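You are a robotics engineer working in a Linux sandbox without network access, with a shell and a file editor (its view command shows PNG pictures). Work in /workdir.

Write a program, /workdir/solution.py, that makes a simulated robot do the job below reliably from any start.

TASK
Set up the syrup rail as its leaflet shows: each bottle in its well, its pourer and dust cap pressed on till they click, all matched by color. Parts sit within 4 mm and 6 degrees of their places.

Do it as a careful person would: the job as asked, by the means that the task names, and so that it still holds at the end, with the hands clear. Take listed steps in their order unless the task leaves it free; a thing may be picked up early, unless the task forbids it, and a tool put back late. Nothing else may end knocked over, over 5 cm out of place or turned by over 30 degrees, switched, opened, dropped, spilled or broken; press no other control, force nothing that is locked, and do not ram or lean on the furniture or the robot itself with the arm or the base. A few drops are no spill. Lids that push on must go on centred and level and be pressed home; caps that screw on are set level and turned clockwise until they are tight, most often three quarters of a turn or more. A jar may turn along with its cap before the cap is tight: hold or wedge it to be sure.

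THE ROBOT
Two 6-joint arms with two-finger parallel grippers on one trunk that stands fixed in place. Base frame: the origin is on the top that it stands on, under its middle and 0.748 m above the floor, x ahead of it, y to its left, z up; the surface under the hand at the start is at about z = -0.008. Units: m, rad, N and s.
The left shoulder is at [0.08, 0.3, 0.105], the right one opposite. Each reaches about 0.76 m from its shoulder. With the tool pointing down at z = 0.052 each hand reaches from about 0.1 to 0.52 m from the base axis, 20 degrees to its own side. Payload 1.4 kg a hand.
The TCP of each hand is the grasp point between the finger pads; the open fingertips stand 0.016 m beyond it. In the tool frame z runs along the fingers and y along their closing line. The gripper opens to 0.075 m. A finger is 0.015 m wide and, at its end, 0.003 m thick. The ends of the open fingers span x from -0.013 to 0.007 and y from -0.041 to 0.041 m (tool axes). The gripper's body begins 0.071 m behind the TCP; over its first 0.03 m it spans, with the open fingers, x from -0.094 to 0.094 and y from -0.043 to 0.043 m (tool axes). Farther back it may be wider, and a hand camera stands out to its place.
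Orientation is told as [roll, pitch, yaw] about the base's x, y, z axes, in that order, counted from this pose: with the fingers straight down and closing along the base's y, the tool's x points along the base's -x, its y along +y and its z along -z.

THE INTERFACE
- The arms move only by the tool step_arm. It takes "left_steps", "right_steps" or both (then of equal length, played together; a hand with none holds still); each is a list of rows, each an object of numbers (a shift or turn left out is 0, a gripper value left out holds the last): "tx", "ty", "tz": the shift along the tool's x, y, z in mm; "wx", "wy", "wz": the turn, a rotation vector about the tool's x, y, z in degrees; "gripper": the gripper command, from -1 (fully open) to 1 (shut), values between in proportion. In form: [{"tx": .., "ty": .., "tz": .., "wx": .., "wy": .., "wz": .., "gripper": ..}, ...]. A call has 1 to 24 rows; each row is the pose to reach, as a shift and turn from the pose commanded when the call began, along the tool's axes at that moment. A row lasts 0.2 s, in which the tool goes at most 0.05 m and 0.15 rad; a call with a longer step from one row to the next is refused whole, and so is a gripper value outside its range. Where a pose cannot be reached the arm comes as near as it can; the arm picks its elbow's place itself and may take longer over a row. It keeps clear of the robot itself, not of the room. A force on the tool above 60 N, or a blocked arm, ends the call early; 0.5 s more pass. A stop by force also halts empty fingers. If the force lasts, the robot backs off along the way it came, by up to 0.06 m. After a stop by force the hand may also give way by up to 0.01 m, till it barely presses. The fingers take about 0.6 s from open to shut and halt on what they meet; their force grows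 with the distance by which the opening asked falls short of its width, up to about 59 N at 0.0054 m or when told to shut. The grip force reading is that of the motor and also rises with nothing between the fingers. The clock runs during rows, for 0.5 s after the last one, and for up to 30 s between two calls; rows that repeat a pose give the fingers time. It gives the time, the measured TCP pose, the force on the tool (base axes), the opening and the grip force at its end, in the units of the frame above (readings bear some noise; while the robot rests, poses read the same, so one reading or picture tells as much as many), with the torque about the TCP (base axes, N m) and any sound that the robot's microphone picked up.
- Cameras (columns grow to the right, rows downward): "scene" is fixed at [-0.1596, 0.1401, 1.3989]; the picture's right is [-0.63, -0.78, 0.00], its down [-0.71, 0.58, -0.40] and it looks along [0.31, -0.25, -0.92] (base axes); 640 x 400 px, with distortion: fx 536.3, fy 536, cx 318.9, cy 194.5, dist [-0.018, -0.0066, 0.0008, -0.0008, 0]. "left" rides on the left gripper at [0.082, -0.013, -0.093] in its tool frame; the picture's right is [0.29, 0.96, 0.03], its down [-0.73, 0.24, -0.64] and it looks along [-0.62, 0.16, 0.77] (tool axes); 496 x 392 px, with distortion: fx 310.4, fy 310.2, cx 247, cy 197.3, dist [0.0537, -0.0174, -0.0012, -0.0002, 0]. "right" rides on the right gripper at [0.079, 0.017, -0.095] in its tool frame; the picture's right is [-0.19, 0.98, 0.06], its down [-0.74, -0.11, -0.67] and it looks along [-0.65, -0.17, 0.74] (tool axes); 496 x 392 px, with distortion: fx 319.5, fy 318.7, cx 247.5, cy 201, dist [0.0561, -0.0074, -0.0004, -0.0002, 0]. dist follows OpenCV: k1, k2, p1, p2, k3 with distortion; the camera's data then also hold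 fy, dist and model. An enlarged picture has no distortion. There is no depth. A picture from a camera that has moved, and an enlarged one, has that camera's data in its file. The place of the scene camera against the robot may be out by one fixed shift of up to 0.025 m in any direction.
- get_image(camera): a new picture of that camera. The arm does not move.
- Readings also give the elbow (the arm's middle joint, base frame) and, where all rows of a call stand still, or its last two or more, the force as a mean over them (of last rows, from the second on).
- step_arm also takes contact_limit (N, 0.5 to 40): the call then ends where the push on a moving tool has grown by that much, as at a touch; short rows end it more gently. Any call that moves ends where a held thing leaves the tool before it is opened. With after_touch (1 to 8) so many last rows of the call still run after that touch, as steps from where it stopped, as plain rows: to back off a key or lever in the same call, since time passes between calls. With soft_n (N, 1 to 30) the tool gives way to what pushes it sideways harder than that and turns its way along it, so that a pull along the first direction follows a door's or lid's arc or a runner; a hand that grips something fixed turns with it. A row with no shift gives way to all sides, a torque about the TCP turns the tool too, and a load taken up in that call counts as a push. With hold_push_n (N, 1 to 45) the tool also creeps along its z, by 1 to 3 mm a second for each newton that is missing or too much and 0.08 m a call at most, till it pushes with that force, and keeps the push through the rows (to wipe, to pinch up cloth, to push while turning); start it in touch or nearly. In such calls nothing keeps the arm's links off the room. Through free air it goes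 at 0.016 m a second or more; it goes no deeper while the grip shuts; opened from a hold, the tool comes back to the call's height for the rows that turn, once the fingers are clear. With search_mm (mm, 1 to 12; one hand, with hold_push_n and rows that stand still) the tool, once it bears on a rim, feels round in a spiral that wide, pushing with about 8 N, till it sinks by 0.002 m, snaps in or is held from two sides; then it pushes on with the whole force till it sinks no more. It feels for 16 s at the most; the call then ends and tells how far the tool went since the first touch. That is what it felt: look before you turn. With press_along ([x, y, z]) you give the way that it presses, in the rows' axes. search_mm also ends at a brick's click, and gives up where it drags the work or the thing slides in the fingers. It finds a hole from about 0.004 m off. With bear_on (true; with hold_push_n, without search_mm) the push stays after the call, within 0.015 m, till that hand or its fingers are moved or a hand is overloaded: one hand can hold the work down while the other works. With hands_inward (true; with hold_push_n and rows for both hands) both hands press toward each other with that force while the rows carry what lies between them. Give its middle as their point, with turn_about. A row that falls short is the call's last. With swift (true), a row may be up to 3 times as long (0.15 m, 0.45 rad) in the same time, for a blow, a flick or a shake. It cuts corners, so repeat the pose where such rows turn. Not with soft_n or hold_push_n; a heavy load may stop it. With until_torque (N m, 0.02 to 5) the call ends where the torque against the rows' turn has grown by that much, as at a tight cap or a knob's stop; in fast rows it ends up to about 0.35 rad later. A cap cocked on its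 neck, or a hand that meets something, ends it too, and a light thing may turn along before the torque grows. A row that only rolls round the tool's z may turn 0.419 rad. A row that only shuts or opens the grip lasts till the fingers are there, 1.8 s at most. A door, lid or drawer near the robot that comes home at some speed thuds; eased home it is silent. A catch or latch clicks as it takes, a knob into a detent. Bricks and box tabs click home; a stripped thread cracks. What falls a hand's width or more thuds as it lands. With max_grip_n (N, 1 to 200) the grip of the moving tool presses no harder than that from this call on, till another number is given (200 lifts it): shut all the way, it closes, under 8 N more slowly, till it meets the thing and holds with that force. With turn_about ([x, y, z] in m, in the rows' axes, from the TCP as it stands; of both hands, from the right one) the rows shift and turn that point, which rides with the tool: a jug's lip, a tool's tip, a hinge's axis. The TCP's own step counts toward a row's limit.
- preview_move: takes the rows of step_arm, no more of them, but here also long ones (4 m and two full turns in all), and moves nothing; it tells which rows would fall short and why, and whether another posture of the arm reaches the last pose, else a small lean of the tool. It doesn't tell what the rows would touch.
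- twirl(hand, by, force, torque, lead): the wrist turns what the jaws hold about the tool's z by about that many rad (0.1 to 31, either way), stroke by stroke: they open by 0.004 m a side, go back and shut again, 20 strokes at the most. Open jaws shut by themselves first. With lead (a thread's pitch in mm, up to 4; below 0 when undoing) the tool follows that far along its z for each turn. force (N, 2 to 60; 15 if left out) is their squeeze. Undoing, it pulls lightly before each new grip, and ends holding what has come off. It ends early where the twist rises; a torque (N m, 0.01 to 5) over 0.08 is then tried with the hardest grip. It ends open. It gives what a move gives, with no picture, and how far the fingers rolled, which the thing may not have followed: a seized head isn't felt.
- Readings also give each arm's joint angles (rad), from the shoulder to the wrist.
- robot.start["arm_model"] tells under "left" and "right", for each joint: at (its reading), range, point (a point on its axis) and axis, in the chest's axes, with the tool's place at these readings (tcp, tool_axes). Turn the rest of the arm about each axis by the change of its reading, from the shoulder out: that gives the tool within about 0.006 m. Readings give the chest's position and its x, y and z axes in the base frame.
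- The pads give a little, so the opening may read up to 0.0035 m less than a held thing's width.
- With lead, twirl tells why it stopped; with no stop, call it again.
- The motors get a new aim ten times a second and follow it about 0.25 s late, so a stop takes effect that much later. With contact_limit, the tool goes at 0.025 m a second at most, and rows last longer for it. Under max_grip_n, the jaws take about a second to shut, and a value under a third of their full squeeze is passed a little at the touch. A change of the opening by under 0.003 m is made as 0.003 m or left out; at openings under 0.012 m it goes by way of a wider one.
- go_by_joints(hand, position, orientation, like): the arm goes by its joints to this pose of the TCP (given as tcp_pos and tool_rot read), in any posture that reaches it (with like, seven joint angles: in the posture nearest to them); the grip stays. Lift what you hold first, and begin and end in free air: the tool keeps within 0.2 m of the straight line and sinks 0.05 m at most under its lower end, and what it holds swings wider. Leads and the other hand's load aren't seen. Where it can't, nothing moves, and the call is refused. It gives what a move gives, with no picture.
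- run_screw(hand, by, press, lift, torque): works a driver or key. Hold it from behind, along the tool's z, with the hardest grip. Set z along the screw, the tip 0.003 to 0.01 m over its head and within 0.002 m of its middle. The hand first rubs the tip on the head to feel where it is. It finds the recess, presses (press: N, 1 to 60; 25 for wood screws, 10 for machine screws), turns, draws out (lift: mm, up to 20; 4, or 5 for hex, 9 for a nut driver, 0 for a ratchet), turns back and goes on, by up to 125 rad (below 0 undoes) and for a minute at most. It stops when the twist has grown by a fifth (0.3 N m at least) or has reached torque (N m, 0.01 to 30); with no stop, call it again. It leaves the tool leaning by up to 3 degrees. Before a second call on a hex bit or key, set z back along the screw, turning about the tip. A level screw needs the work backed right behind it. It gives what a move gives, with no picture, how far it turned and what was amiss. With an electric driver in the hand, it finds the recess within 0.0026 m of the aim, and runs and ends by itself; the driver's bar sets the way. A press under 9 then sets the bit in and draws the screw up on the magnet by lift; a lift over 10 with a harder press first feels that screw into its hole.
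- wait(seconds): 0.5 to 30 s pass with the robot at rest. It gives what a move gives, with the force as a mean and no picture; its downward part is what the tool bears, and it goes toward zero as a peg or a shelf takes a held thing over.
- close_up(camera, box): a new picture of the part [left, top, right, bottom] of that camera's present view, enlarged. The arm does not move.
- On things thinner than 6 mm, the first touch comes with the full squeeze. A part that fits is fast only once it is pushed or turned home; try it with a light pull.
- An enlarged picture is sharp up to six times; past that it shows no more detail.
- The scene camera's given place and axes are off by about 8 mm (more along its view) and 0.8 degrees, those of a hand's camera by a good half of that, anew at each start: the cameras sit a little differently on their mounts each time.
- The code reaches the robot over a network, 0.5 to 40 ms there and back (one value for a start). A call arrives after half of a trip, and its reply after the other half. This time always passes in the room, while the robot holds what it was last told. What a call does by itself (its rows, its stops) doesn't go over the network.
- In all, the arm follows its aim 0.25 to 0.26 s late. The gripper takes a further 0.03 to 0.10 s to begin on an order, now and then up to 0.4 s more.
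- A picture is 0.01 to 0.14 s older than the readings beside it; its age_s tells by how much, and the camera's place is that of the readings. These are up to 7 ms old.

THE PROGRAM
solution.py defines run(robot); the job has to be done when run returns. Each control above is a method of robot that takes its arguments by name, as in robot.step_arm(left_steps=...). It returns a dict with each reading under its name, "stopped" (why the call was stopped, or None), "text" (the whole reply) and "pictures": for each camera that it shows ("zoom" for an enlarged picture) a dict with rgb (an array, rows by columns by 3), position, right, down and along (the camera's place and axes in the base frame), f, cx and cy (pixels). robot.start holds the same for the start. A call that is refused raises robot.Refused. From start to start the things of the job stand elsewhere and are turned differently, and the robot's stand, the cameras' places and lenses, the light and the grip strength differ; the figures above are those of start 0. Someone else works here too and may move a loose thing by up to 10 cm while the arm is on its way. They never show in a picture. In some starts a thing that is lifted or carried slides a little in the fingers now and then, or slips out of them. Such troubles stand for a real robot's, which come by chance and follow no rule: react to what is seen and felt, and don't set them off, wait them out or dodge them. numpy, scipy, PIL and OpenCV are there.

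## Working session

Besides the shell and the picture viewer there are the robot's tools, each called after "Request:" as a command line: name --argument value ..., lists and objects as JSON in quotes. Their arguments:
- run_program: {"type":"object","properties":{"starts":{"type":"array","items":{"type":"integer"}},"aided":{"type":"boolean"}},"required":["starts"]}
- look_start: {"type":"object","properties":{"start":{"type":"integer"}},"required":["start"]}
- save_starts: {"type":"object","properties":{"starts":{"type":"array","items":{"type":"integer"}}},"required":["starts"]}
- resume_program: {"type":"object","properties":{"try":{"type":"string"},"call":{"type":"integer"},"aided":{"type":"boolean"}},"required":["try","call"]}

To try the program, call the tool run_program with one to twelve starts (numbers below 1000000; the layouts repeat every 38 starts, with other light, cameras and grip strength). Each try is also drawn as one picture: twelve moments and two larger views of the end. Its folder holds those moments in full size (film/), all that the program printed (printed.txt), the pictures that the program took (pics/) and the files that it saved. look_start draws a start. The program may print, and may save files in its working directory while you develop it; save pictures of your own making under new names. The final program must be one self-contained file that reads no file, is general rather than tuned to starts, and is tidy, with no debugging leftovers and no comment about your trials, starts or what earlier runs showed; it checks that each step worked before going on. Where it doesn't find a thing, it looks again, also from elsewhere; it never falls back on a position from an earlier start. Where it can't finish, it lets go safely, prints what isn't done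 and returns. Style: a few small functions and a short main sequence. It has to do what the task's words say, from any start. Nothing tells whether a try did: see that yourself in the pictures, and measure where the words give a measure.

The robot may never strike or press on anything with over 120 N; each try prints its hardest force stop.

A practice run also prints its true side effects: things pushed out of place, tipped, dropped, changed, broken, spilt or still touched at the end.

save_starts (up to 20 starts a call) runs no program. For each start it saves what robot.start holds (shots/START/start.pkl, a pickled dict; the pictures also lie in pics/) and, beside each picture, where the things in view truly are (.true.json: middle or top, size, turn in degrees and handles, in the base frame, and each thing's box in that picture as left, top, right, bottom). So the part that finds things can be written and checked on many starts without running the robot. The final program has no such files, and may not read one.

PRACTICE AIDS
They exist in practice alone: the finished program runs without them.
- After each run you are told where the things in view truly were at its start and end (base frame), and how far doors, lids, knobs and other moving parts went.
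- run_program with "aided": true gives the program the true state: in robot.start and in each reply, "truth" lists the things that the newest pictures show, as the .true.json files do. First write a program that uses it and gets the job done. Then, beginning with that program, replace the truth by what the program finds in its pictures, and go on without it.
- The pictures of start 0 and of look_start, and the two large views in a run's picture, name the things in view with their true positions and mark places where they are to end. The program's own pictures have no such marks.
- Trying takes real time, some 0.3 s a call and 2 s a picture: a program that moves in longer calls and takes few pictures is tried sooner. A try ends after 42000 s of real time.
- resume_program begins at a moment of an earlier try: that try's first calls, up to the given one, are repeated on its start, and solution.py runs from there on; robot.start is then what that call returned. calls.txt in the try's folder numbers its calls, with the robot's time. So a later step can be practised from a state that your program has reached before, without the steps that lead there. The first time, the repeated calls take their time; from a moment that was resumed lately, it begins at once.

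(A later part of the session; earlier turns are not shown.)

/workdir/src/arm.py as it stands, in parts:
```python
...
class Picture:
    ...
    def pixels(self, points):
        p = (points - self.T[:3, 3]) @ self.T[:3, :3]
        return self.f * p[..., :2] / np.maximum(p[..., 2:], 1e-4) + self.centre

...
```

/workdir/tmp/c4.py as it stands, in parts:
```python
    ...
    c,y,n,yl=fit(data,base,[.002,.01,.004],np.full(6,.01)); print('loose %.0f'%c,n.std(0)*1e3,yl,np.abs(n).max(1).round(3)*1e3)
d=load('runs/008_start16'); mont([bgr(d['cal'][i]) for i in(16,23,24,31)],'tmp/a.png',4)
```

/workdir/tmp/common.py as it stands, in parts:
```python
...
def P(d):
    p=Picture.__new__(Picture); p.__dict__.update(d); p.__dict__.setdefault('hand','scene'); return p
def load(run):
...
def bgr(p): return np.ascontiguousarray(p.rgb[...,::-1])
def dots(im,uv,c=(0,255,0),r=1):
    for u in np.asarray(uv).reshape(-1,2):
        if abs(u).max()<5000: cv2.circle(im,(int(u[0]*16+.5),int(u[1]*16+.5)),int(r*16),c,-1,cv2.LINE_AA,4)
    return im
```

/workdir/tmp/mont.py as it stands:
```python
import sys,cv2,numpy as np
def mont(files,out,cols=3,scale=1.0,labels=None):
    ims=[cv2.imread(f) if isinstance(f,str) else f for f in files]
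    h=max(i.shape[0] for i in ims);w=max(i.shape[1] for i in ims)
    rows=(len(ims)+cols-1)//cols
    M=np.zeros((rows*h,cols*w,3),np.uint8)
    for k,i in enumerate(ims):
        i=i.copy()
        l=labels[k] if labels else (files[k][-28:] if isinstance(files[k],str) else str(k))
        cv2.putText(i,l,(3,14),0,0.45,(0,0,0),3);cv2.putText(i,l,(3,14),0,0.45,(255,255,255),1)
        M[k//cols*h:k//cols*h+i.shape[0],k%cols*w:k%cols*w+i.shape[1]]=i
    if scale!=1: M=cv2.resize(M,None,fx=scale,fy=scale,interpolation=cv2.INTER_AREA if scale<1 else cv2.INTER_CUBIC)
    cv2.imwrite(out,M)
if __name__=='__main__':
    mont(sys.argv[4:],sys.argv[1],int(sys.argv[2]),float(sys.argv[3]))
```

```bash
cd /workdir && cat src/kin.py src/arm.py
```

```text
import itertools

import cv2
import numpy as np
from scipy.sparse.csgraph import dijkstra
from scipy.spatial.transform import Rotation as Rot

UP = np.array([0.0, 0.0, 1.0])
SIDE = {"left": 1.0, "right": -1.0}
DOWN_POSE = np.diag([-1.0, 1.0, -1.0])
UPPER, FORE, FORE_BEND, WRIST = 0.264, 0.25224, 0.24017, 0.074
TCP_OFFSET = np.array([0.0440, 0.0, 0.1662])
Q_LOW = np.array([-2.583, -1.535, 0.035, -1.535, 0.035, -2.059])
Q_HIGH = np.array([3.019, 2.059, 3.054, 1.535, 3.106, 2.059])
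SWING = np.array([0.5, 0.5, 0.4, 0.25, 0.18, 0.14])
RANDOM = np.random.default_rng(0)


def unit(v):
    v = np.asarray(v, float)
    return v / np.maximum(np.linalg.norm(v, axis=-1, keepdims=True), 1e-12)


def pose(R, p):
    T = np.zeros(np.broadcast_shapes(np.shape(R)[:-2], np.shape(p)[:-1]) + (4, 4))
    T[..., :3, :3], T[..., :3, 3], T[..., 3, 3] = R, p, 1.0
    return T


def chain(hand, q):
    """Tool pose, joint points and joint axes for (batches of) six joint angles."""
    q = np.asarray(q, float)
    side = SIDE[hand]
    a = [q[..., i, None] for i in range(6)]
    out = np.cos(a[0]) * [1, 0, 0] - side * np.sin(a[0]) * [0, 1, 0]
    normal = np.cross(UP, out)
    lean = lambda t: np.sin(t) * out + np.cos(t) * UP
    base = np.array([0.06, 0.3 * side, 0.105]) + 0 * out
    shoulder = base + 0.02 * out
    elbow = shoulder + UPPER * lean(a[1])
    wrist = elbow + FORE * lean(a[1] + a[2] - FORE_BEND)
    link = lean(a[1] + a[2] + a[3])
    centre = wrist + WRIST * link
    x0 = np.cross(normal, link)
    z = np.sin(a[4]) * link - side * np.cos(a[4]) * normal
    x = np.cos(a[5]) * x0 - side * np.sin(a[5]) * np.cross(z, x0)
    R = np.stack([x, np.cross(z, x), z], -1)
    points = np.stack([base, shoulder, elbow, wrist, centre, centre], -2)
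    axes = np.stack([-side * UP + 0 * out, normal, normal, normal, -side * x0, -side * z], -2)
    return pose(R, centre + R @ TCP_OFFSET), points, axes


def inverse(hand, T, zero_error=0.0):
    """Joint angles for (batches of) tool poses, and their margin to the limits (below 0: out of reach)."""
    side = SIDE[hand]
    x, z = T[..., :3, 0], T[..., :3, 2]
    centre = T[..., :3, 3] - T[..., :3, :3] @ TCP_OFFSET - [0.06, 0.3 * side, 0.105]
    out = unit(centre * [1, 1, 0])
    normal = np.cross(UP, out)
    dot = lambda u, v: (u * v).sum(-1)
    link = unit(z - dot(z, normal)[..., None] * normal)
    wrist = centre - WRIST * link - 0.02 * out
    far = np.linalg.norm(wrist, axis=-1)
    bend = np.arccos(np.clip((far ** 2 - UPPER ** 2 - FORE ** 2) / (2 * UPPER * FORE), -1, 1))
    q2 = np.arctan2(dot(wrist, out), wrist[..., 2]) - np.arctan2(FORE * np.sin(bend), UPPER + FORE * np.cos(bend))
    q3 = bend + FORE_BEND
    q4 = (np.arctan2(dot(link, out), link[..., 2]) - q2 - q3 + np.pi) % (2 * np.pi) - np.pi
    x0 = np.cross(normal, link)
    q = np.stack([-side * np.arctan2(out[..., 1], out[..., 0]), q2, q3, q4,
                  np.arccos(np.clip(-side * dot(z, normal), -1, 1)),
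                  np.arctan2(-side * dot(x, np.cross(z, x0)), dot(x, x0))], -1)
    return q, np.minimum(np.minimum(q - zero_error - Q_LOW, Q_HIGH - q + zero_error).min(-1), 0.5 * (bend - 0.2))


def jacobian(hand, q, point=None):
    """How a point that rides with the tool (the TCP unless given) moves with each joint."""
    T, points, axes = chain(hand, q)
    return np.cross(axes, (T[:3, 3] if point is None else point) - points).T


def read_pose(r, hand):
    return pose(Rot.from_euler("xyz", r[hand + "_tool_rot"]).as_matrix() @ DOWN_POSE, r[hand + "_tcp_pos"])


def read_joints(r, hand):
    return np.delete(np.array(r[hand + "_joint angles"], float), 2)


# ---------------------------------------------------------------- solids and clearance

class Trouble(Exception):
    """A step that did not work."""


def twist(v):
    """Pose from a shift and a rotation vector."""
    v = np.asarray(v, float)
    return pose(Rot.from_rotvec(v[..., 3:]).as_matrix(), v[..., :3])


def shifted(T, by):
    return pose(T[..., :3, :3], T[..., :3, 3] + by)


def carry(T, points):
    """Points (n, 3) taken from the frame(s) T into its parent frame."""
    return points @ np.swapaxes(T[..., :3, :3], -1, -2) + T[..., None, :3, 3]


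def frame(origin, z, toward=(0.8, 0.6, 0.001)):
    """Pose with the given z axis, whose x axis is as near as can be to `toward`."""
    z = unit(z)
    y = unit(np.cross(z, toward))
    return pose(np.stack(np.broadcast_arrays(np.cross(y, z), y, z), -1), origin)


def flat(x, y, z, yaw):
    return twist([x, y, z, 0, 0, yaw])


class Solid:
    """A box (three half sizes) or a cylinder (radius, half height) about `middle` in the frame T."""

    def __init__(self, T, middle, half):
        self.R, self.middle, self.half = T[:3, :3], T[:3, :3] @ middle + T[:3, 3], np.array(half)

    def distance(self, points):
        p = (points - self.middle) @ self.R
        if len(self.half) == 2:
            p = np.stack([np.hypot(p[..., 0], p[..., 1]), p[..., 2]], -1)
        d = np.abs(p) - self.half
        return np.sqrt((np.maximum(d, 0) ** 2).sum(-1)) + np.minimum(d.max(-1), 0)


def rod(a, b, radius):
    return Solid(frame((a + b) / 2, b - a), [0, 0, 0], [radius, np.linalg.norm(b - a) / 2 + 0.8 * radius])


# A finger's sections: z, least x, greatest x and thickness (tool axes).
FINGER = np.array([[0.016, -0.004, 0.003, 0.003], [0.008, -0.009, 0.005, 0.004], [0.0, -0.013, 0.007, 0.006],
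                   [-0.012, -0.020, 0.008, 0.009], [-0.026, -0.028, 0.009, 0.013], [-0.042, -0.038, 0.010, 0.019],
                   [-0.060, -0.075, 0.011, 0.026]])


def hand_balls(width, mount):
    """Balls (x, y, z, radius in tool axes) that fill the fingers, the gripper's body and its camera."""
    balls = [[x, side * (width + thick) / 2, z - 0.0015, thick / 2] for z, low, high, thick in FINGER
             for side in (-1, 1) for x in np.linspace(low + thick / 2, high - thick / 2, 3)]
    balls += [[x, y, -0.088, 0.02] for x in (-0.078, -0.044, -0.01) for y in (-0.028, 0.028)]
    lens = mount[:3, 3] - 0.012 * mount[:3, 2]
    balls += [[*lens, 0.02]] + [[*p, 0.012] for p in np.linspace(lens, [-0.02, 0, -0.13], 5)[1:-1]]
    return np.array(balls + [[-0.044, 0, z, 0.034] for z in (-0.12, -0.15, -0.18)])


# ---------------------------------------------------------------- pictures

class Picture:
    """An undistorted picture with its camera's pose."""

    def __init__(self, data, T):
        self.rgb, self.f, self.centre, self.T = data["rgb"], data["f"], np.array([data["cx"], data["cy"]]), T

    def pixels(self, points):
        p = (points - self.T[:3, 3]) @ self.T[:3, :3]
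        return self.f * p[..., :2] / np.maximum(p[..., 2:], 1e-4) + self.centre

    def rays(self, pixels):
        d = (np.asarray(pixels, float) - self.centre) / self.f
        return unit(np.concatenate([d, np.ones_like(d[..., :1])], -1)) @ self.T[:3, :3].T


def camera_pose(data):
    return pose(Rot.from_matrix(np.array([data["right"], data["down"], data["along"]]).T).as_matrix(), data["position"])


def sample(image, pixels):
    """Values of an image at an (n, m, 2) array of pixel places."""
    return cv2.remap(image, np.clip(pixels, -9, 9999).astype(np.float32), None, cv2.INTER_LINEAR)


# ---------------------------------------------------------------- one arm

STIFFNESS = np.array([80.0, 80.0, 80.0, 10.0, 10.0, 10.0])
GIVE = np.array([0.0008, 0.0045, 0.002])
FRICTION = np.array([0.007, 0.014, 0.016, 0.021, 0.014, 0.009])


def weight_torques(hand, q):
    """Rough torque of the arm's own weight about each joint."""
    T, P, axes = chain(hand, q)
    x, z = T[..., :3, 0], T[..., :3, 2]
    masses = [(1.2, 2, (P[..., 1, :] + P[..., 2, :]) / 2), (1.0, 3, (P[..., 2, :] + P[..., 3, :]) / 2),
              (0.4, 4, P[..., 4, :]), (1.0, 6, P[..., 4, :] + 0.06 * z + 0.012 * x)]
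    return sum((np.cross(at[..., None, :] - P, -9.81 * kg * UP) * axes).sum(-1) * (np.arange(6) < joints)
               for kg, joints, at in masses)


class Arm:
    """Moves one arm in true joint angles, which differ from the motors' readings by a calibrated error."""

    def __init__(self, robot, name, room):
        self.robot, self.name, self.room = robot, name, room
        self.lens = robot.start["pictures"][name]
        self.command = np.delete(robot.start["arm_model"][name]["at"], 2)
        self.told_mount = np.linalg.inv(chain(name, self.command)[0]) @ camera_pose(self.lens)
        self.mount = self.told_mount
        self.zero_error, self.give, self.sag = np.zeros(6), GIVE, np.zeros(6)
        self.held = None
        self.note(robot.start)
        self.reset_command()

    def note(self, reply):
        """Take the joint angles from a reply, sharpened by the finer reading of the tool's place."""
        q = read_joints(reply, self.name)
        J = jacobian(self.name, q)
        miss = np.array(reply[self.name + "_tcp_pos"]) - chain(self.name, q)[0][:3, 3]
        self.reading = q + J.T @ np.linalg.solve(J @ J.T + 0.03 * np.eye(3), miss)
        self.width = reply[self.name + "_width"]
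        self.reply = reply

    def error(self, q, command):
        """True joint angles less the read ones: a zero error, and bending and play under the load."""
        load = weight_torques(self.name, q) - STIFFNESS * (command - q)
        return self.zero_error + np.repeat(self.give[:2], 3) * load + self.give[2] * np.tanh(load / 0.2)

    @property
    def q(self):
        return self.reading + self.error(self.reading, self.command)

    @property
    def T(self):
        return chain(self.name, self.q)[0]

    def solve(self, T):
        return inverse(self.name, T, self.zero_error)

    def reset_command(self):
        """Command the place where the arm is, so that the commanded pose is known again."""
        self.command = np.clip(self.reading + self.sag, Q_LOW + 0.005, Q_HIGH - 0.005)
        T = chain(self.name, self.command)[0]
        angles = Rot.from_matrix(T[:3, :3] @ DOWN_POSE).as_euler("xyz")
        self.note(self.robot.go_by_joints(hand=self.name, position=T[:3, 3].tolist(), orientation=angles.tolist(),
                                          like=np.insert(self.command, 2, 0).tolist()))

    def play(self, path, **options):
        """Send true joint angles as rows; gives the replies' text."""
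        rough = path - self.zero_error
        path = np.clip(path - self.error(rough, rough + self.sag) + self.sag, Q_LOW + 0.005, Q_HIGH - 0.005)
        text = ""
        for part in np.array_split(path, (len(path) + 23) // 24):
            steps = np.linalg.inv(chain(self.name, self.command)[0]) @ chain(self.name, part)[0]
            numbers = np.c_[steps[:, :3, 3] * 1000, Rot.from_matrix(steps[:, :3, :3]).as_rotvec(degrees=True)]
            rows = [dict(zip(("tx", "ty", "tz", "wx", "wy", "wz"), row)) for row in numbers.tolist()]
            self.note(self.robot.step_arm(**{self.name + "_steps": rows}, **options))
            self.command = part[-1]
            text += self.reply["text"]
            why = self.reply["stopped"]
            if why:
                self.reset_command()
                raise Trouble(f"the {self.name} arm was stopped: {why}")
        return text

    def set_grip(self, width, **options):
        rows = [{"gripper": float(np.clip(1 - 2 * width / 0.075, -1, 1))}]
        self.note(self.robot.step_arm(**{self.name + "_steps": rows}, **options))

    def solids(self):
        T, P, _ = chain(self.name, self.q)
        return [rod(P[0] - 0.08 * UP, P[0], 0.055), rod(P[1], P[2], 0.05), rod(P[2], P[3], 0.065),
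                rod(P[3], P[4], 0.08), Solid(T, [0.005, 0, -0.07], [0.105, 0.065, 0.09])]

    def clearance(self, q, width=None, skip=(), load=None):
        """Least distance of the arm and its load from everything else, for joint angles (n, 6)."""
        T, P, axes = chain(self.name, q)
        balls = hand_balls(self.width if width is None else width, self.mount)
        if load is None and self.held is not None:
            load = self.held.balls()
        if load is not None:
            balls = np.r_[load, balls]
        hand = carry(T, balls[:, :3])
        along = lambda a, b, u: P[:, a, None] + np.array(u)[:, None] * (P[:, b, None] - P[:, a, None])
        motor = P[:, 4] + 0.06 * SIDE[self.name] * axes[:, 4]
        points = np.concatenate([hand, along(2, 3, [0, 0.25, 0.5, 0.75, 1]), motor[:, None]], 1)
        radii = np.r_[balls[:, 3], 0.05, 0.04, 0.035, 0.035, 0.04, 0.04]
        gaps = [(solid.distance(points) - radii).min(1) for solid in self.room.solids(self, skip)]
        own = np.concatenate([P[:, :1] - 0.06 * UP, along(1, 2, [0, 0.2, 0.4, 0.6, 0.8, 1]), along(2, 3, [0.3, 0.55])], 1)
        apart = np.linalg.norm(hand[:, :-3, None] - own[:, None], axis=-1) - balls[:-3, 3, None] - 0.05
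        return np.min(gaps + [apart.min((1, 2))], 0)

    def route(self, goal, room=0.025):
        """Corners of a free way in joint space, from a lazily checked graph of random postures."""
        ends = np.array([self.q, goal])
        least = np.minimum(self.clearance(ends) - 0.002, room)

        def free(a, b):
            q = np.linspace(a, b, 3 + int(np.abs(b - a) @ SWING / 0.012))
            need = (least + 0.15 * np.abs(q[:, None] - ends) @ SWING).min(1)
            return (self.clearance(q) > np.minimum(need, room)).all()

        if free(*ends):
            return ends
        for spread in (0.15, 0.3, 0.5, 0.8):
            q = ends[0] + np.clip(RANDOM.uniform(-0.4, 1.4, (400, 1)), 0, 1) * (goal - ends[0])
            q = np.clip(q + spread * RANDOM.normal([0, -0.5, -0.5, 0, 0, 0], 1, (400, 6)), Q_LOW + 0.25, Q_HIGH - 0.25)
            q[:, 2] = np.maximum(q[:, 2], 0.6)
            nodes = np.r_[ends, q[self.clearance(q) > room + 0.005][:40]]
            cost = np.linalg.norm((nodes[:, None] - nodes) * SWING, axis=-1) + 0.03
            for _ in range(150):
                before = dijkstra(cost, indices=1, return_predecessors=True)[1]
                if before[0] < 0:
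                    break
                way = [0]
                while way[-1] != 1:
                    way.append(before[way[-1]])
                blocked = [(a, b) for a, b in zip(way, way[1:]) if not free(nodes[a], nodes[b])]
                if not blocked:
                    return nodes[way]
                for a, b in blocked:
                    cost[a, b] = cost[b, a] = 0
        raise Trouble(f"the {self.name} arm has no free way")

    def paced(self, q, speed):
        """Rows along a finely given path, eased at both ends."""
        T = chain(self.name, q)[0]
        steps = np.linalg.inv(T[:-1]) @ T[1:]
        rows = np.max([np.linalg.norm(steps[:, :3, 3], axis=1) / (0.2 * speed), np.abs(np.diff(q, axis=0)).max(1) / 0.22,
                       Rot.from_matrix(steps[:, :3, :3]).magnitude() / 0.26], 0)
        clock = np.r_[0, np.cumsum(rows + 1e-9)]
        pace = np.r_[0.5, np.ones(int(clock[-1])), 0.5]
        times = np.cumsum(pace) / pace.sum() * clock[-1]
        return np.stack([np.interp(times, clock, joint) for joint in q.T], 1)

    def go(self, goal):
        """Travel to joint angles by a free way."""
        corners = self.route(goal)
        self.play(np.concatenate([self.paced(np.linspace(a, b, 30), 0.25) for a, b in zip(corners, corners[1:])]), swift=True)

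    def tremble(self, q, sizes):
        """Rows that shake the joints free of their friction while the tool keeps nearly still."""
        signs = np.array(list(itertools.product((1, -1), repeat=6)))[:32] * FRICTION
        best = signs[np.argmin(np.linalg.norm(signs @ jacobian(self.name, q).T, axis=1))]
        return (sizes * (-1.0) ** np.arange(len(sizes)))[:, None] * best

    def settle(self, q):
        self.play(q + self.tremble(q, np.r_[np.linspace(3, 1.2, 8), 0]), swift=True)

    def look(self, target=None, radius=None):
        """A picture of the hand's camera: all that it sees, or enlarged about a target."""
        size = np.array(self.lens["rgb"].shape[1::-1])
        box = np.r_[0, 0, size]
        if target is not None:
            whole = Picture(self.lens, self.T @ self.mount)
            half = np.clip(whole.f * radius / np.linalg.norm(target - whole.T[:3, 3]), 33, size[1] / 2) * size / size[1]
            middle = np.clip(whole.pixels(target), half, size - half)
            box = np.r_[middle - half, middle + half]
        data = self.robot.close_up(camera=self.name, box=np.round(box).astype(int).tolist())["pictures"]["zoom"]
        reading = inverse(self.name, camera_pose(data) @ np.linalg.inv(self.told_mount))[0]
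        picture = Picture(data, chain(self.name, reading + self.error(reading, self.command))[0] @ self.mount)
        picture.hand, picture.reading, picture.command, picture.width = self.name, reading, self.command, self.width
        return picture

    def viewpoints(self, target, near, far, count=6000):
        """Random postures in which the camera sees the target ahead of the fingertips, and the camera's places."""
        back = unit(RANDOM.normal(size=(count, 3)) + 0.7 * UP)
        eyes = target + back * RANDOM.uniform(near, far, (count, 1))
        sight = frame(np.zeros(3), RANDOM.uniform([-0.2, -0.42, 1], [0.2, -0.3, 1], (count, 3)))
        cameras = frame(eyes, -back, RANDOM.normal(size=(count, 3))) @ np.linalg.inv(sight)
        q, margin = self.solve(cameras @ np.linalg.inv(self.mount))
        good = np.flatnonzero((margin > 0.08) & (np.sin(q[:, 4]) > 0.4) & (np.abs(q[:, 0]) < 2) & (back[:, 2] > 0))[:600]
        good = good[self.clearance(q[good]) > 0.03] if len(good) else good
        return q[good], eyes[good]
```

```bash
cd /workdir && cat src/calib.py src/exp3.py tmp/common.py
```

```text
# ---------------------------------------------------------------- calibration on the leaflet's print

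def finger_corners(width, side):
    return np.array([[x, side * (width / 2 + y), z] for z, low, high, thick in FINGER for x in (low, high) for y in (0, thick)])


def clear_of_fingers(picture, mount, margin):
    """Mask of the pixels of a hand's picture that its own gripper does not cover."""
    covered = np.zeros(picture.rgb.shape[:2], np.uint8)
    T = picture.T @ np.linalg.inv(mount)
    blocks = [finger_corners(picture.width, side)[i:i + 8] for side in (-1, 1) for i in range(0, 4 * len(FINGER) - 4, 4)]
    blocks.append(np.array(list(itertools.product((-0.1, 0.012), (-0.07, 0.07), (-0.058, -0.075)))))
    for corners in blocks:
        grown = (corners[:, None] + margin * np.r_[np.eye(3), -np.eye(3)]).reshape(-1, 3)
        outline = np.clip(picture.pixels(carry(T, grown)), -20000, 20000)
        cv2.fillConvexPoly(covered, cv2.convexHull(np.round(outline).astype(np.int32)), 1)
    return covered == 0


def print_features(picture, sheet, mask):
    """SIFT features of the picture as seen square to the sheet: their pixels and descriptors."""
    u, v = np.meshgrid(np.arange(-0.36, 0.36, 0.0009), np.arange(-0.25, 0.25, 0.0009))
    pixels = picture.pixels(sheet[:3, 3] + u[..., None] * sheet[:3, 0] + v[..., None] * sheet[:3, 1])
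    grey = sample(cv2.cvtColor(picture.rgb, cv2.COLOR_RGB2GRAY), pixels)
    inside = cv2.erode(sample(mask.astype(np.uint8), pixels), np.ones((9, 9), np.uint8))
    points, descriptors = cv2.SIFT_create(900, contrastThreshold=0.025).detectAndCompute(grey, inside)
    if len(points) < 30:
        return None
    return sample(pixels.astype(np.float32), np.array([[p.pt for p in points]]))[0], descriptors


def common_points(a, b):
    """Pixels of the same spots of one plane in two sets of features, (n, 2, 2)."""
    likeness = unit(a[1]).astype(np.float32) @ unit(b[1]).astype(np.float32).T
    best = likeness.argmax(1)
    second, first = np.partition(likeness, -2, axis=1)[:, -2:].T
    clear = (1 - first < 0.6 * (1 - second)) & (likeness.argmax(0)[best] == np.arange(len(best)))
    pairs = np.stack([a[0][clear], b[0][best[clear]]], 1)
    if len(pairs) < 25:
        return pairs[:0]
    return pairs[cv2.findHomography(pairs[:, 0], pairs[:, 1], cv2.RANSAC, 0.8)[1].ravel() > 0]


def match_prints(pictures, sheet, arms):
    """Picture numbers (n, 2) and viewing rays in camera axes (n, 2, 3) of spots seen twice."""
    masks = [clear_of_fingers(p, arms[p.hand].mount, 0.005) if p.hand in arms else np.ones(p.rgb.shape[:2]) for p in pictures]
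    features = [print_features(p, sheet, mask) for p, mask in zip(pictures, masks)]
    numbers, rays = [], []
    links = np.zeros(len(pictures))
    for i, j in RANDOM.permutation(list(itertools.combinations(range(len(pictures)), 2))):
        if features[i] and features[j] and min(links[i], links[j]) < 7:
            pairs = RANDOM.permutation(common_points(features[i], features[j]))[:30]
            if len(pairs) >= 22:
                links[[i, j]] += 1
                numbers += [(i, j)] * len(pairs)
                rays += list(np.stack([pictures[k].rays(pairs[:, n]) @ pictures[k].T[:3, :3] for n, k in enumerate((i, j))], 1))
    return np.array(numbers), np.array(rays), links > 1


def fingertips(pictures, mount):
    """Viewing rays (camera axes) of the two open fingertips: the ends of what stays dark in all pictures."""
    picture = pictures[0]
    lightest = np.sort([cv2.cvtColor(p.rgb, cv2.COLOR_RGB2GRAY) for p in pictures], 0)[-5:-1].mean(0).astype(np.float32)
    T = picture.T @ np.linalg.inv(mount)
    steps = np.arange(-60, 61) * 0.0002
    rays = []
    for side in (-1, 1):
        tip = TIP * [1, side, 1]
        across = frame(tip, tip - mount[:3, 3], UP)
        points = tip - steps[:, None, None] * across[:3, 0] + steps[:, None] * across[:3, 1]
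        patch = sample(lightest, picture.pixels(carry(T, points)))
        dark = patch < (np.percentile(patch[-20:], 8) + np.median(patch[:40])) / 2
        labels = cv2.connectedComponents(dark.astype(np.uint8))[1]
        finger = labels == 1 + np.argmax(np.bincount(labels[-1], minlength=2)[1:])
        row = np.argmax(finger.sum(1) >= 6)
        column = np.average(np.arange(len(steps)), weights=finger[row:row + 6].sum(0) + 1e-9)
        end = tip - steps[row] * across[:3, 0] + np.interp(column, np.arange(len(steps)), steps) * across[:3, 1]
        rays.append(unit(end - mount[:3, 3]) @ mount[:3, :3])
    return np.array(rays)


TIP = np.array([0.0046, 0.0391, 0.016])
ARM_SPREAD = np.r_[0.02, 0.02, 0.02, 0.07, 0.07, 0.07, [0.003] * 3, [0.006] * 3, 0.4 * GIVE]


def calibrate(pictures, sheet, arms):
    """Fit each arm's joint errors and camera mount so that all pictures agree on the sheet's print.

    Gives the printed spots (n, 3), the scene camera's pose, and the remaining misfit in rad."""
    numbers, rays, linked = match_prints(pictures, sheet, arms)
    own = {name: [i for i, p in enumerate(pictures) if p.hand == name] for name in arms}
    if min(linked[i].sum() for i in own.values()) < 6:
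        raise Trouble("the leaflet was seen too seldom")
    tips = {name: fingertips([pictures[i] for i in own[name]], arms[name].told_mount) for name in arms}
    readings = {name: np.array([[pictures[i].reading, pictures[i].command] for i in own[name]]).swapaxes(0, 1) for name in arms}
    spread = np.r_[ARM_SPREAD, ARM_SPREAD, [0.02] * 3, [0.015] * 3, 0.1, 0.3, 0.3, np.tile(NOISE, len(pictures))]

    def spots(x):
        cameras = np.array([p.T for p in pictures]) @ twist(x[30:36])
        tip_miss = []
        for (name, arm), y in zip(arms.items(), x[:30].reshape(2, 15)):
            arm.zero_error, arm.mount, arm.give = y[:6], arm.told_mount @ twist(y[6:12]), GIVE + y[12:]
            q = readings[name][0] + arm.error(*readings[name]) + x[39:].reshape(-1, 6)[own[name]]
            cameras[own[name]] = chain(name, q)[0] @ arm.mount
            tip_miss.append(np.cross(carry(np.linalg.inv(arm.mount), TIP * [[1, -1, 1], [1, 1, 1]]), tips[name]))
        plane = sheet @ twist([0, 0, *x[36:39], 0])
        local = (np.linalg.inv(plane) @ cameras)[numbers]
        way = np.einsum("nkij,nkj->nki", local[..., :3, :3], rays)
        far = -local[..., 2, 3:] / way[..., 2:]
        on_plane = local[..., :3, 3] + far * way
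        gain = np.abs(way[..., 2:] / far).min(1) / 0.0008
        return ((on_plane[:, 0] - on_plane[:, 1])[:, :2] * gain), np.ravel(tip_miss) / TIP_SD, carry(plane, on_plane.mean(1)), cameras

    def misfit(x):
        return np.concatenate([np.ravel(part) for part in spots(x * spread)[:2]])

    x = np.zeros(len(spread))
    for count, tolerance in [(39, t) for t in (300, 100, 30, 10, 10, 5, 5)] + [(len(x), t) for t in (5, 2)]:
        miss = misfit(x)
        J = np.array([misfit(x + step) - miss for step in 1e-3 * np.eye(len(x))[:count]]).T * 1e3
        change = np.zeros(count)
        for _ in range(3):
            weighted = J.T / (1 + ((miss + J @ change) / tolerance) ** 2)
            change = -np.linalg.solve(weighted @ J + np.eye(count), weighted @ miss + x[:count])
        x[:count] += change
    miss, tm, printed, cameras = spots(x * spread)
    DEBUG.update(x=x*spread, sd=np.sqrt(np.diag(np.linalg.inv(weighted @ J + np.eye(count))))*spread, tips=tips, tm=tm*TIP_SD, linked=linked, n=len(miss))
    return printed[np.abs(miss).max(1) < 3], cameras[0], np.median(np.abs(miss))
DEBUG={}
TIP_SD=0.0004
NOISE=np.full(6,0.0015)
FLEX=np.zeros(6)

import pickle,time
class Room:
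    def __init__(s):
        s.arms={}
        lean=twist([0.39,0,0,0,0.52,0])
        s.fixed=[Solid(np.eye(4),[.6,0,0],[.52,1.5,.15]),Solid(lean,[.2,0,0],[.2,.55,.30]),Solid(np.eye(4),[.75,0,0],[.2,.55,.26]),rod(np.zeros(3),np.array([-.1,0,.6]),.05),Solid(np.eye(4),[0,0,-.5],[2,2,.55])]
    def solids(s,arm,skip): return s.fixed+[x for a in s.arms.values() if a is not arm for x in a.solids()]
def run(robot):
    t0=time.time()
    room=Room()
    for h in SIDE: room.arms[h]=Arm(robot,h,room)
    A=room.arms
    T={t['name']:np.array(t['centre']) for t in robot.start['truth']}
    park=np.array([-0.5,-0.6,1.9,1.0,1.57,0])
    for a in A.values():
        Tt=a.T@twist([0,0,0,0,-.3,0]); q=a.solve(shifted(Tt,[-.01,0,.09]))[0]
        a.play(a.paced(np.linspace(a.q,q,20),.15),swift=True)
    for a in A.values(): a.go(park)
    out=dict(scene=[],sweep=[],cal=[])
    for box in [[0,0,640,400]]+[[x,y,x+240,y+150] for x in(0,200,400) for y in(0,125,250)]:
        r=robot.close_up(camera='scene',box=box); d=r['pictures']['zoom']; out['scene'].append(Picture(d,camera_pose(d)).__dict__)
    truth={t['name']:t for t in robot.start['truth']}

    yl=T.get('syrup rail leaflet',T['syrup rail'])[1]
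    for a in A.values():
        aim=np.array([.54,yl,.115])
        q,e=a.viewpoints(aim,.22,.5,30000); ok=(unit(e-aim)@[-.87,0,.5]>.6); q=q[ok]
        sel=[0]
        while len(sel)<22: sel.append(np.argmax(np.linalg.norm((q[:,None]-q[sel])*[1,1,1,1,1,.5],axis=-1).min(1)))
        q=list(q[sel]); print(ok.sum())
        while q:
            g=q.pop(int(np.argmin([np.abs(x-a.q).max() for x in q]))); a.go(g)
            a.note(robot.wait(seconds=1.0))
            out['cal'].append(a.look())
            if len(q)%8==0: truth.update({t['name']:t for t in robot.get_image(camera=a.name)['truth']})
        a.go(park)
    d=out['scene'][0]; sc=Picture.__new__(Picture); sc.__dict__.update(d); sc.hand='scene'
    pts,cam,m=calibrate([sc]+out['cal'],frame([.54,yl,.12],[-.87,0,.5],[0,-1,0]),A)
    out['cal']=[p.__dict__ for p in out['cal']]; out['scam']=cam; out['pts']=pts
    def pic(a,*k):
        a.note(robot.wait(seconds=.5)); return a.look(*k).__dict__
    for a in A.values():
        sd=SIDE[a.name]
        for x,y in[(.15,.58),(.42,.58),(.55,.3),(.28,.33),(.42,.05),(.17,.05)]:
            p=np.array([x,y*sd,0]); q,e=a.viewpoints(p,.33,.45,20000)
            if not len(q): continue
            k=np.argmin(-unit(e-p)[:,2]*2+np.abs(q-a.q)@SWING*.5); a.go(q[k]); out['sweep'].append(pic(a))
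            truth.update({t['name']:t for t in robot.get_image(camera=a.name)['truth']})
        a.go(park)
    L=truth['syrup rail leaflet']; F=flat(*L['centre'][:2],0,np.radians(L['yaw']+90))
    room.fixed=[Solid(np.eye(4),[.6,0,0],[.52,1.5,.065]),Solid(F@twist([-.095,0,0,0,.54,0]),[.1,0,.15],[.1,.21,.16])]+room.fixed[3:]
    for n,t in truth.items():
        if n.endswith('bottle'): room.fixed.append(Solid(np.eye(4),t['centre'],[.03,.08]))
        if n=='green t-shirt': room.fixed.append(Solid(np.eye(4),t['centre'],[.15,.1]))
    out['close']=[]
    for a in A.values():
        for n,t in truth.items():
            k=n.split()[-1]
            if k not in (('bottle','rail') if a.name=='left' else('pourer','cap','rail')): continue
            p=np.array(t['centre']); near,far,rad={'bottle':(.22,.35,.08),'rail':(.28,.42,.2),'pourer':(.16,.26,.042),'cap':(.16,.26,.03)}[k]
            q,e=a.viewpoints(p,near,far,12000); b=unit(e-p)
            if not len(q): continue
            want=.65 if t['tilt']<20 and k!='rail' else .95
            k0=np.argmin(abs(b[:,2]-want)*2+np.abs(q-a.q)@SWING*.5)
            k1=np.argmin(abs(b[:,2]-want)*1+abs(np.arccos(np.clip(b@b[k0],-1,1))-.7)*2+np.abs(q-q[k0])@SWING*.5)
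            for k in(k0,k1):
                try: a.go(q[k]); out['close'].append(dict(pic(a,p,rad),name=n))
                except Trouble as ex: print(ex)
        a.go(park)
    out.update(truth=truth,start=robot.start,mount={h:a.told_mount for h,a in A.items()},arms={h:dict(mount=a.mount,zero_error=a.zero_error,give=a.give) for h,a in A.items()})
    pickle.dump(out,open('log.pkl','wb'))
    print(time.time()-t0,time.process_time(),' '*3000)
import sys,pickle,glob,time,types,os
sys.path[:0]=['/workdir/tmp']
os.environ.setdefault('OMP_NUM_THREADS','1');os.environ.setdefault('OPENBLAS_NUM_THREADS','1')
from mont import mont
for _f in ['kin','arm','calib','shapes','see','room','plan','job']:
    _p=f'/workdir/src/{_f}.py'
    if os.path.exists(_p): exec(compile(open(_p).read(),_p,'exec'))
np.set_printoptions(precision=2,suppress=True,linewidth=220)
def P(d):
    p=Picture.__new__(Picture); p.__dict__.update(d); p.__dict__.setdefault('hand','scene'); return p
def load(run):
    d=pickle.load(open(run+'/log.pkl','rb'))
    for k in('scene','sweep','cal'): d[k]=[P(x) for x in d[k]]
    arms={}
    for h in SIDE:
        a=Arm.__new__(Arm); a.name=h; a.told_mount=a.mount=d['mount'][h]; a.zero_error=np.zeros(6); a.give=GIVE; arms[h]=a
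        if 'arms' in d: a.__dict__.update(d['arms'][h])
    d['arms']=arms
    return d
def bgr(p): return np.ascontiguousarray(p.rgb[...,::-1])
def dots(im,uv,c=(0,255,0),r=1):
    for u in np.asarray(uv).reshape(-1,2):
        if abs(u).max()<5000: cv2.circle(im,(int(u[0]*16+.5),int(u[1]*16+.5)),int(r*16),c,-1,cv2.LINE_AA,4)
    return im
```

```bash
cd /workdir && cat tmp/c2.py tmp/c5.py tmp/mont.py tmp/tr.py; for s in 3 6 7 9 12 16 17 19 23 27; do head -c 300 runs/009_start$s/printed.txt | tr -s ' \n' ' '; echo; done
```

```text
from common import *
def prep(run):
    d=load(run)
    y=d['truth']['syrup rail leaflet']['centre'][1]
    sheet=frame([.54,y,.12],[-.87,0,.5],[0,-1,0]); pictures=d['cal']; arms=d['arms']
    numbers, rays, linked = match_prints(pictures, sheet, arms)
    for p in pictures: p.rgb=None
    return pictures,sheet,arms,numbers,rays,d['truth']['syrup rail leaflet']
def fit(data,feat,sd,noise=np.full(6,.001),x0=None):
    pictures,sheet,arms,numbers,rays,tr=data
    own = {name: [i for i, p in enumerate(pictures) if p.hand == name] for name in arms}
    Q=np.array([p.reading for p in pictures]); E=np.array([p.command-p.reading for p in pictures]); G=np.array([weight_torques(p.hand,p.reading) for p in pictures])
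    F=np.array(feat(G,E,Q)); m=len(F); na=12+m; n0=2*na+3
    A=np.r_[ARM_SPREAD[:12],sd]
    spread = np.r_[A,A, 0.1, 0.3, 0.3, np.tile(noise, len(pictures))]
    def cams(x):
        cameras=np.zeros((len(pictures),4,4))
        for (name, arm), y in zip(arms.items(), x[:2*na].reshape(2, na)):
            q=Q+y[:6]+np.tensordot(y[12:],F,1)+x[n0:].reshape(-1,6)
            cameras[own[name]] = chain(name, q[own[name]])[0] @ arm.told_mount @ twist(y[6:12])
        plane = sheet @ twist([0, 0, *x[n0-3:n0], 0])
        return np.linalg.inv(plane) @ cameras,plane
    def res(local):
        way = np.einsum("nkij,nkj->nki", local[..., :3, :3], rays)
        far = -local[..., 2, 3:] / way[..., 2:]
        on_plane = local[..., :3, 3] + far * way
        gain = np.abs(way[..., 2:] / far).min(1) / 0.0005
        return ((on_plane[:, 0] - on_plane[:, 1])[:, :2] * gain).ravel()
    x = np.zeros(len(spread)); N=len(pictures)
    for count, tol in [(n0, t) for t in (300, 100, 30, 10, 10, 5)] + [(len(x), t) for t in (10,5,3,2,2)]:
        C,plane=cams(x*spread); L=C[numbers]; miss=res(L); Jc=np.zeros((len(miss),N*6))
        for k in(0,1):
            for j in range(6):
                L2=L.copy(); L2[:,k]=L[:,k]@twist(np.eye(6)[j]*1e-6); Jc[np.arange(len(miss)),np.repeat(numbers[:,k],2)*6+j]=(res(L2)-miss)*1e6
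        Ci=np.linalg.inv(C); D=np.array([Ci@cams((x+s)*spread)[0] for s in 1e-3*np.eye(len(x))[:count]])
        B=np.stack([D[...,0,3],D[...,1,3],D[...,2,3],D[...,2,1],D[...,0,2],D[...,1,0]],-1).reshape(count,-1)*1e3
        W=Jc.T/(1+(miss/tol)**2); H=B@(W@Jc)@B.T+np.eye(count)
        x[:count]-=np.linalg.solve(H,B@(W@miss)+x[:count])
    C,plane=cams(x*spread); miss=res(C[numbers])
    cost=(4*np.log1p((miss/2)**2)).sum()+x@x+np.linalg.slogdet(H)[1]
    y=x*spread; n=plane[:3,2]
    return cost,y[:2*na].reshape(2,na),y[n0:].reshape(-1,6),np.degrees([np.arctan2(n[0],-n[1]),np.arcsin(n[2])])-[tr['yaw'],0]
big=np.array([1,1,1,0,0,0.]);sm=1-big
tau=lambda G,E:G-STIFFNESS*E
models={
'flex':(lambda G,E,Q:[G*big,G*sm],[.002,.01]),
'flex tau':(lambda G,E,Q:[tau(G,E)*big,tau(G,E)*sm],[.002,.01]),
'tau+play.05':(lambda G,E,Q:[tau(G,E)*big,tau(G,E)*sm,np.tanh(tau(G,E)/.05)],[.002,.01,.004]),
'tau+play.2':(lambda G,E,Q:[tau(G,E)*big,tau(G,E)*sm,np.tanh(tau(G,E)/.2)],[.002,.01,.004]),
'G+playG':(lambda G,E,Q:[G*big,G*sm,np.tanh(G/.05)],[.002,.01,.004]),
'G+playG+E':(lambda G,E,Q:[G*big,G*sm,np.tanh(G/.05),np.tanh(-E/.004)*[1,0,0,0,1,1]],[.002,.01,.004,.004]),
'tau+play+gain':(lambda G,E,Q:[tau(G,E)*big,tau(G,E)*sm,np.tanh(tau(G,E)/.1)]+[(Q-Q.mean(0))*e for e in np.eye(6)],[.002,.01,.004]+[.005]*6),
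}
if __name__=='__main__':
  for run in sys.argv[1:]:
    data=prep(run); print(run)
    for k,(f,sd) in models.items():
        c,y,n,yl=fit(data,f,sd); print('%-14s %.0f'%(k,c),y[:,12:16].ravel()*1e3,n.std(0)*1e3,abs(n).max().round(4),yl)
import c2
from c2 import *
import inspect
src=inspect.getsource(c2.fit).replace("def fit(data,feat,sd,","def fit2(data,feat,sd,gsd,").replace("na=12+m;","na=12+m+36;").replace("A=np.r_[ARM_SPREAD[:12],sd]","A=np.r_[ARM_SPREAD[:12],sd,np.ravel(gsd)+1e-9]").replace("y[12:],F","y[12:-36],F").replace("chain(name, q[own[name]])[0] @","gen(name, q[own[name]],y[-36:].reshape(6,6)) @")
def gen(name,q,g):
    q0=np.array([0,0,np.pi/2+FORE_BEND,np.pi/2-FORE_BEND,np.pi/2,0]); T0,P,A=chain(name,q0); T=np.eye(4)
    for j in range(6):
        S=pose(np.eye(3),P[j]); T=T@S@twist(g[j])@twist(np.c_[np.zeros((len(q),3)),(q[:,j,None]-q0[j])*A[j]])@np.linalg.inv(S)
    return T@T0
exec(src)
base=lambda G,E,Q:[tau(G,E)*big,tau(G,E)*sm,np.tanh(tau(G,E)/.2)]
for run in sys.argv[1:]:
    data=list(prep(run)); print(run)
    for k in('none','base','len','all'):
        g=np.zeros((6,6))
        if k=='base': g[0]=[.01]*3+[.01,.01,0]
        if k=='len': g[1:,:3]=.003
        if k=='all': g[:]=[.003]*3+[.01]*3
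        c,y,n,yl=fit2(data,base,[.002,.01,.004],g); print(k,'%.0f'%c,n.std(0)*1e3,abs(n).max().round(4),yl,y[:,12:15].ravel()*1e3)
        if k=='base': print(y[:,15:21]*1e3, np.degrees(y[:,:6]))
        if k=='len': print(y[:,15:].reshape(2,6,6)[:,1:,:3].reshape(2,-1)*1e3)
import sys,cv2,numpy as np
def mont(files,out,cols=3,scale=1.0,labels=None):
    ims=[cv2.imread(f) if isinstance(f,str) else f for f in files]
    h=max(i.shape[0] for i in ims);w=max(i.shape[1] for i in ims)
    rows=(len(ims)+cols-1)//cols
    M=np.zeros((rows*h,cols*w,3),np.uint8)
    for k,i in enumerate(ims):
        i=i.copy()
        l=labels[k] if labels else (files[k][-28:] if isinstance(files[k],str) else str(k))
        cv2.putText(i,l,(3,14),0,0.45,(0,0,0),3);cv2.putText(i,l,(3,14),0,0.45,(255,255,255),1)
        M[k//cols*h:k//cols*h+i.shape[0],k%cols*w:k%cols*w+i.shape[1]]=i
    if scale!=1: M=cv2.resize(M,None,fx=scale,fy=scale,interpolation=cv2.INTER_AREA if scale<1 else cv2.INTER_CUBIC)
    cv2.imwrite(out,M)
if __name__=='__main__':
    mont(sys.argv[4:],sys.argv[1],int(sys.argv[2]),float(sys.argv[3]))
import json,glob,os,pickle,numpy as np
def truth(s):
    T={}
    for c in ('scene','left','right'):
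        for t in json.load(open(f'/workdir/shots/{s}/pics/000_{c}.true.json'))['things']: T[t['name']]=t
    return T
S=sorted(int(x) for x in os.listdir('/workdir/shots') if os.path.exists(f'/workdir/shots/{x}/start.pkl'))
if __name__=='__main__':
    for s in S:
        T=truth(s); d=pickle.load(open(f'shots/{s}/start.pkl','rb'))
        g=lambda n:(f"{T[n]['centre']} {T[n]['yaw']}" if n in T else None)
        print(s,'rail',g('syrup rail'),T.get('syrup rail',{}).get('size'),'leaf',g('syrup rail leaflet'),'cam',d['pictures']['scene']['position'].round(2), d['pictures']['scene']['f'])
207 285 308.4315321445465 11.657871967 
230 248 304.3901937007904 11.677411259 
224 279 313.0838894844055 11.367329617 
120 305 305.4473433494568 11.655032344 
193 246 291.8575644493103 11.272660655 
179 301 297.8248472213745 11.073795478 
179 241 309.48608446121216 11.721155168 
296 161 301.11458468437195 11.073300267 
282 197 306.7084517478943 11.686555109 
200 266 287.3109645843506 11.181964866 
```

```bash
cd /workdir && cat > tmp/v1.py <<'E'
exec(open('/workdir/tmp/common.py').read())
s=sys.argv[1]; d=load(f'runs/009_start{s}')
ims=[]
for c in d['close']:
    p=P(c); im=bgr(p); t=d['truth'][p.name]
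    dots(im,p.pixels(np.array(t['centre'])),(255,0,255),3)
    cv2.putText(im,f"{p.name} {p.hand[0]} tilt{t['tilt']}",(5,15),0,.5,(0,0,0),1)
    ims.append(im)
print(len(ims),[i.shape for i in ims[:3]])
sel=[i for i,c in enumerate(d['close']) if c['name'].split()[-1] in sys.argv[2].split(',')]
mont([cv2.resize(ims[i],(496,392)) for i in sel],'tmp/a.png',4)
E
python3 tmp/v1.py 3 pourer,cap
```

```text
28 [(388, 496, 3), (388, 496, 3), (388, 496, 3)]
```

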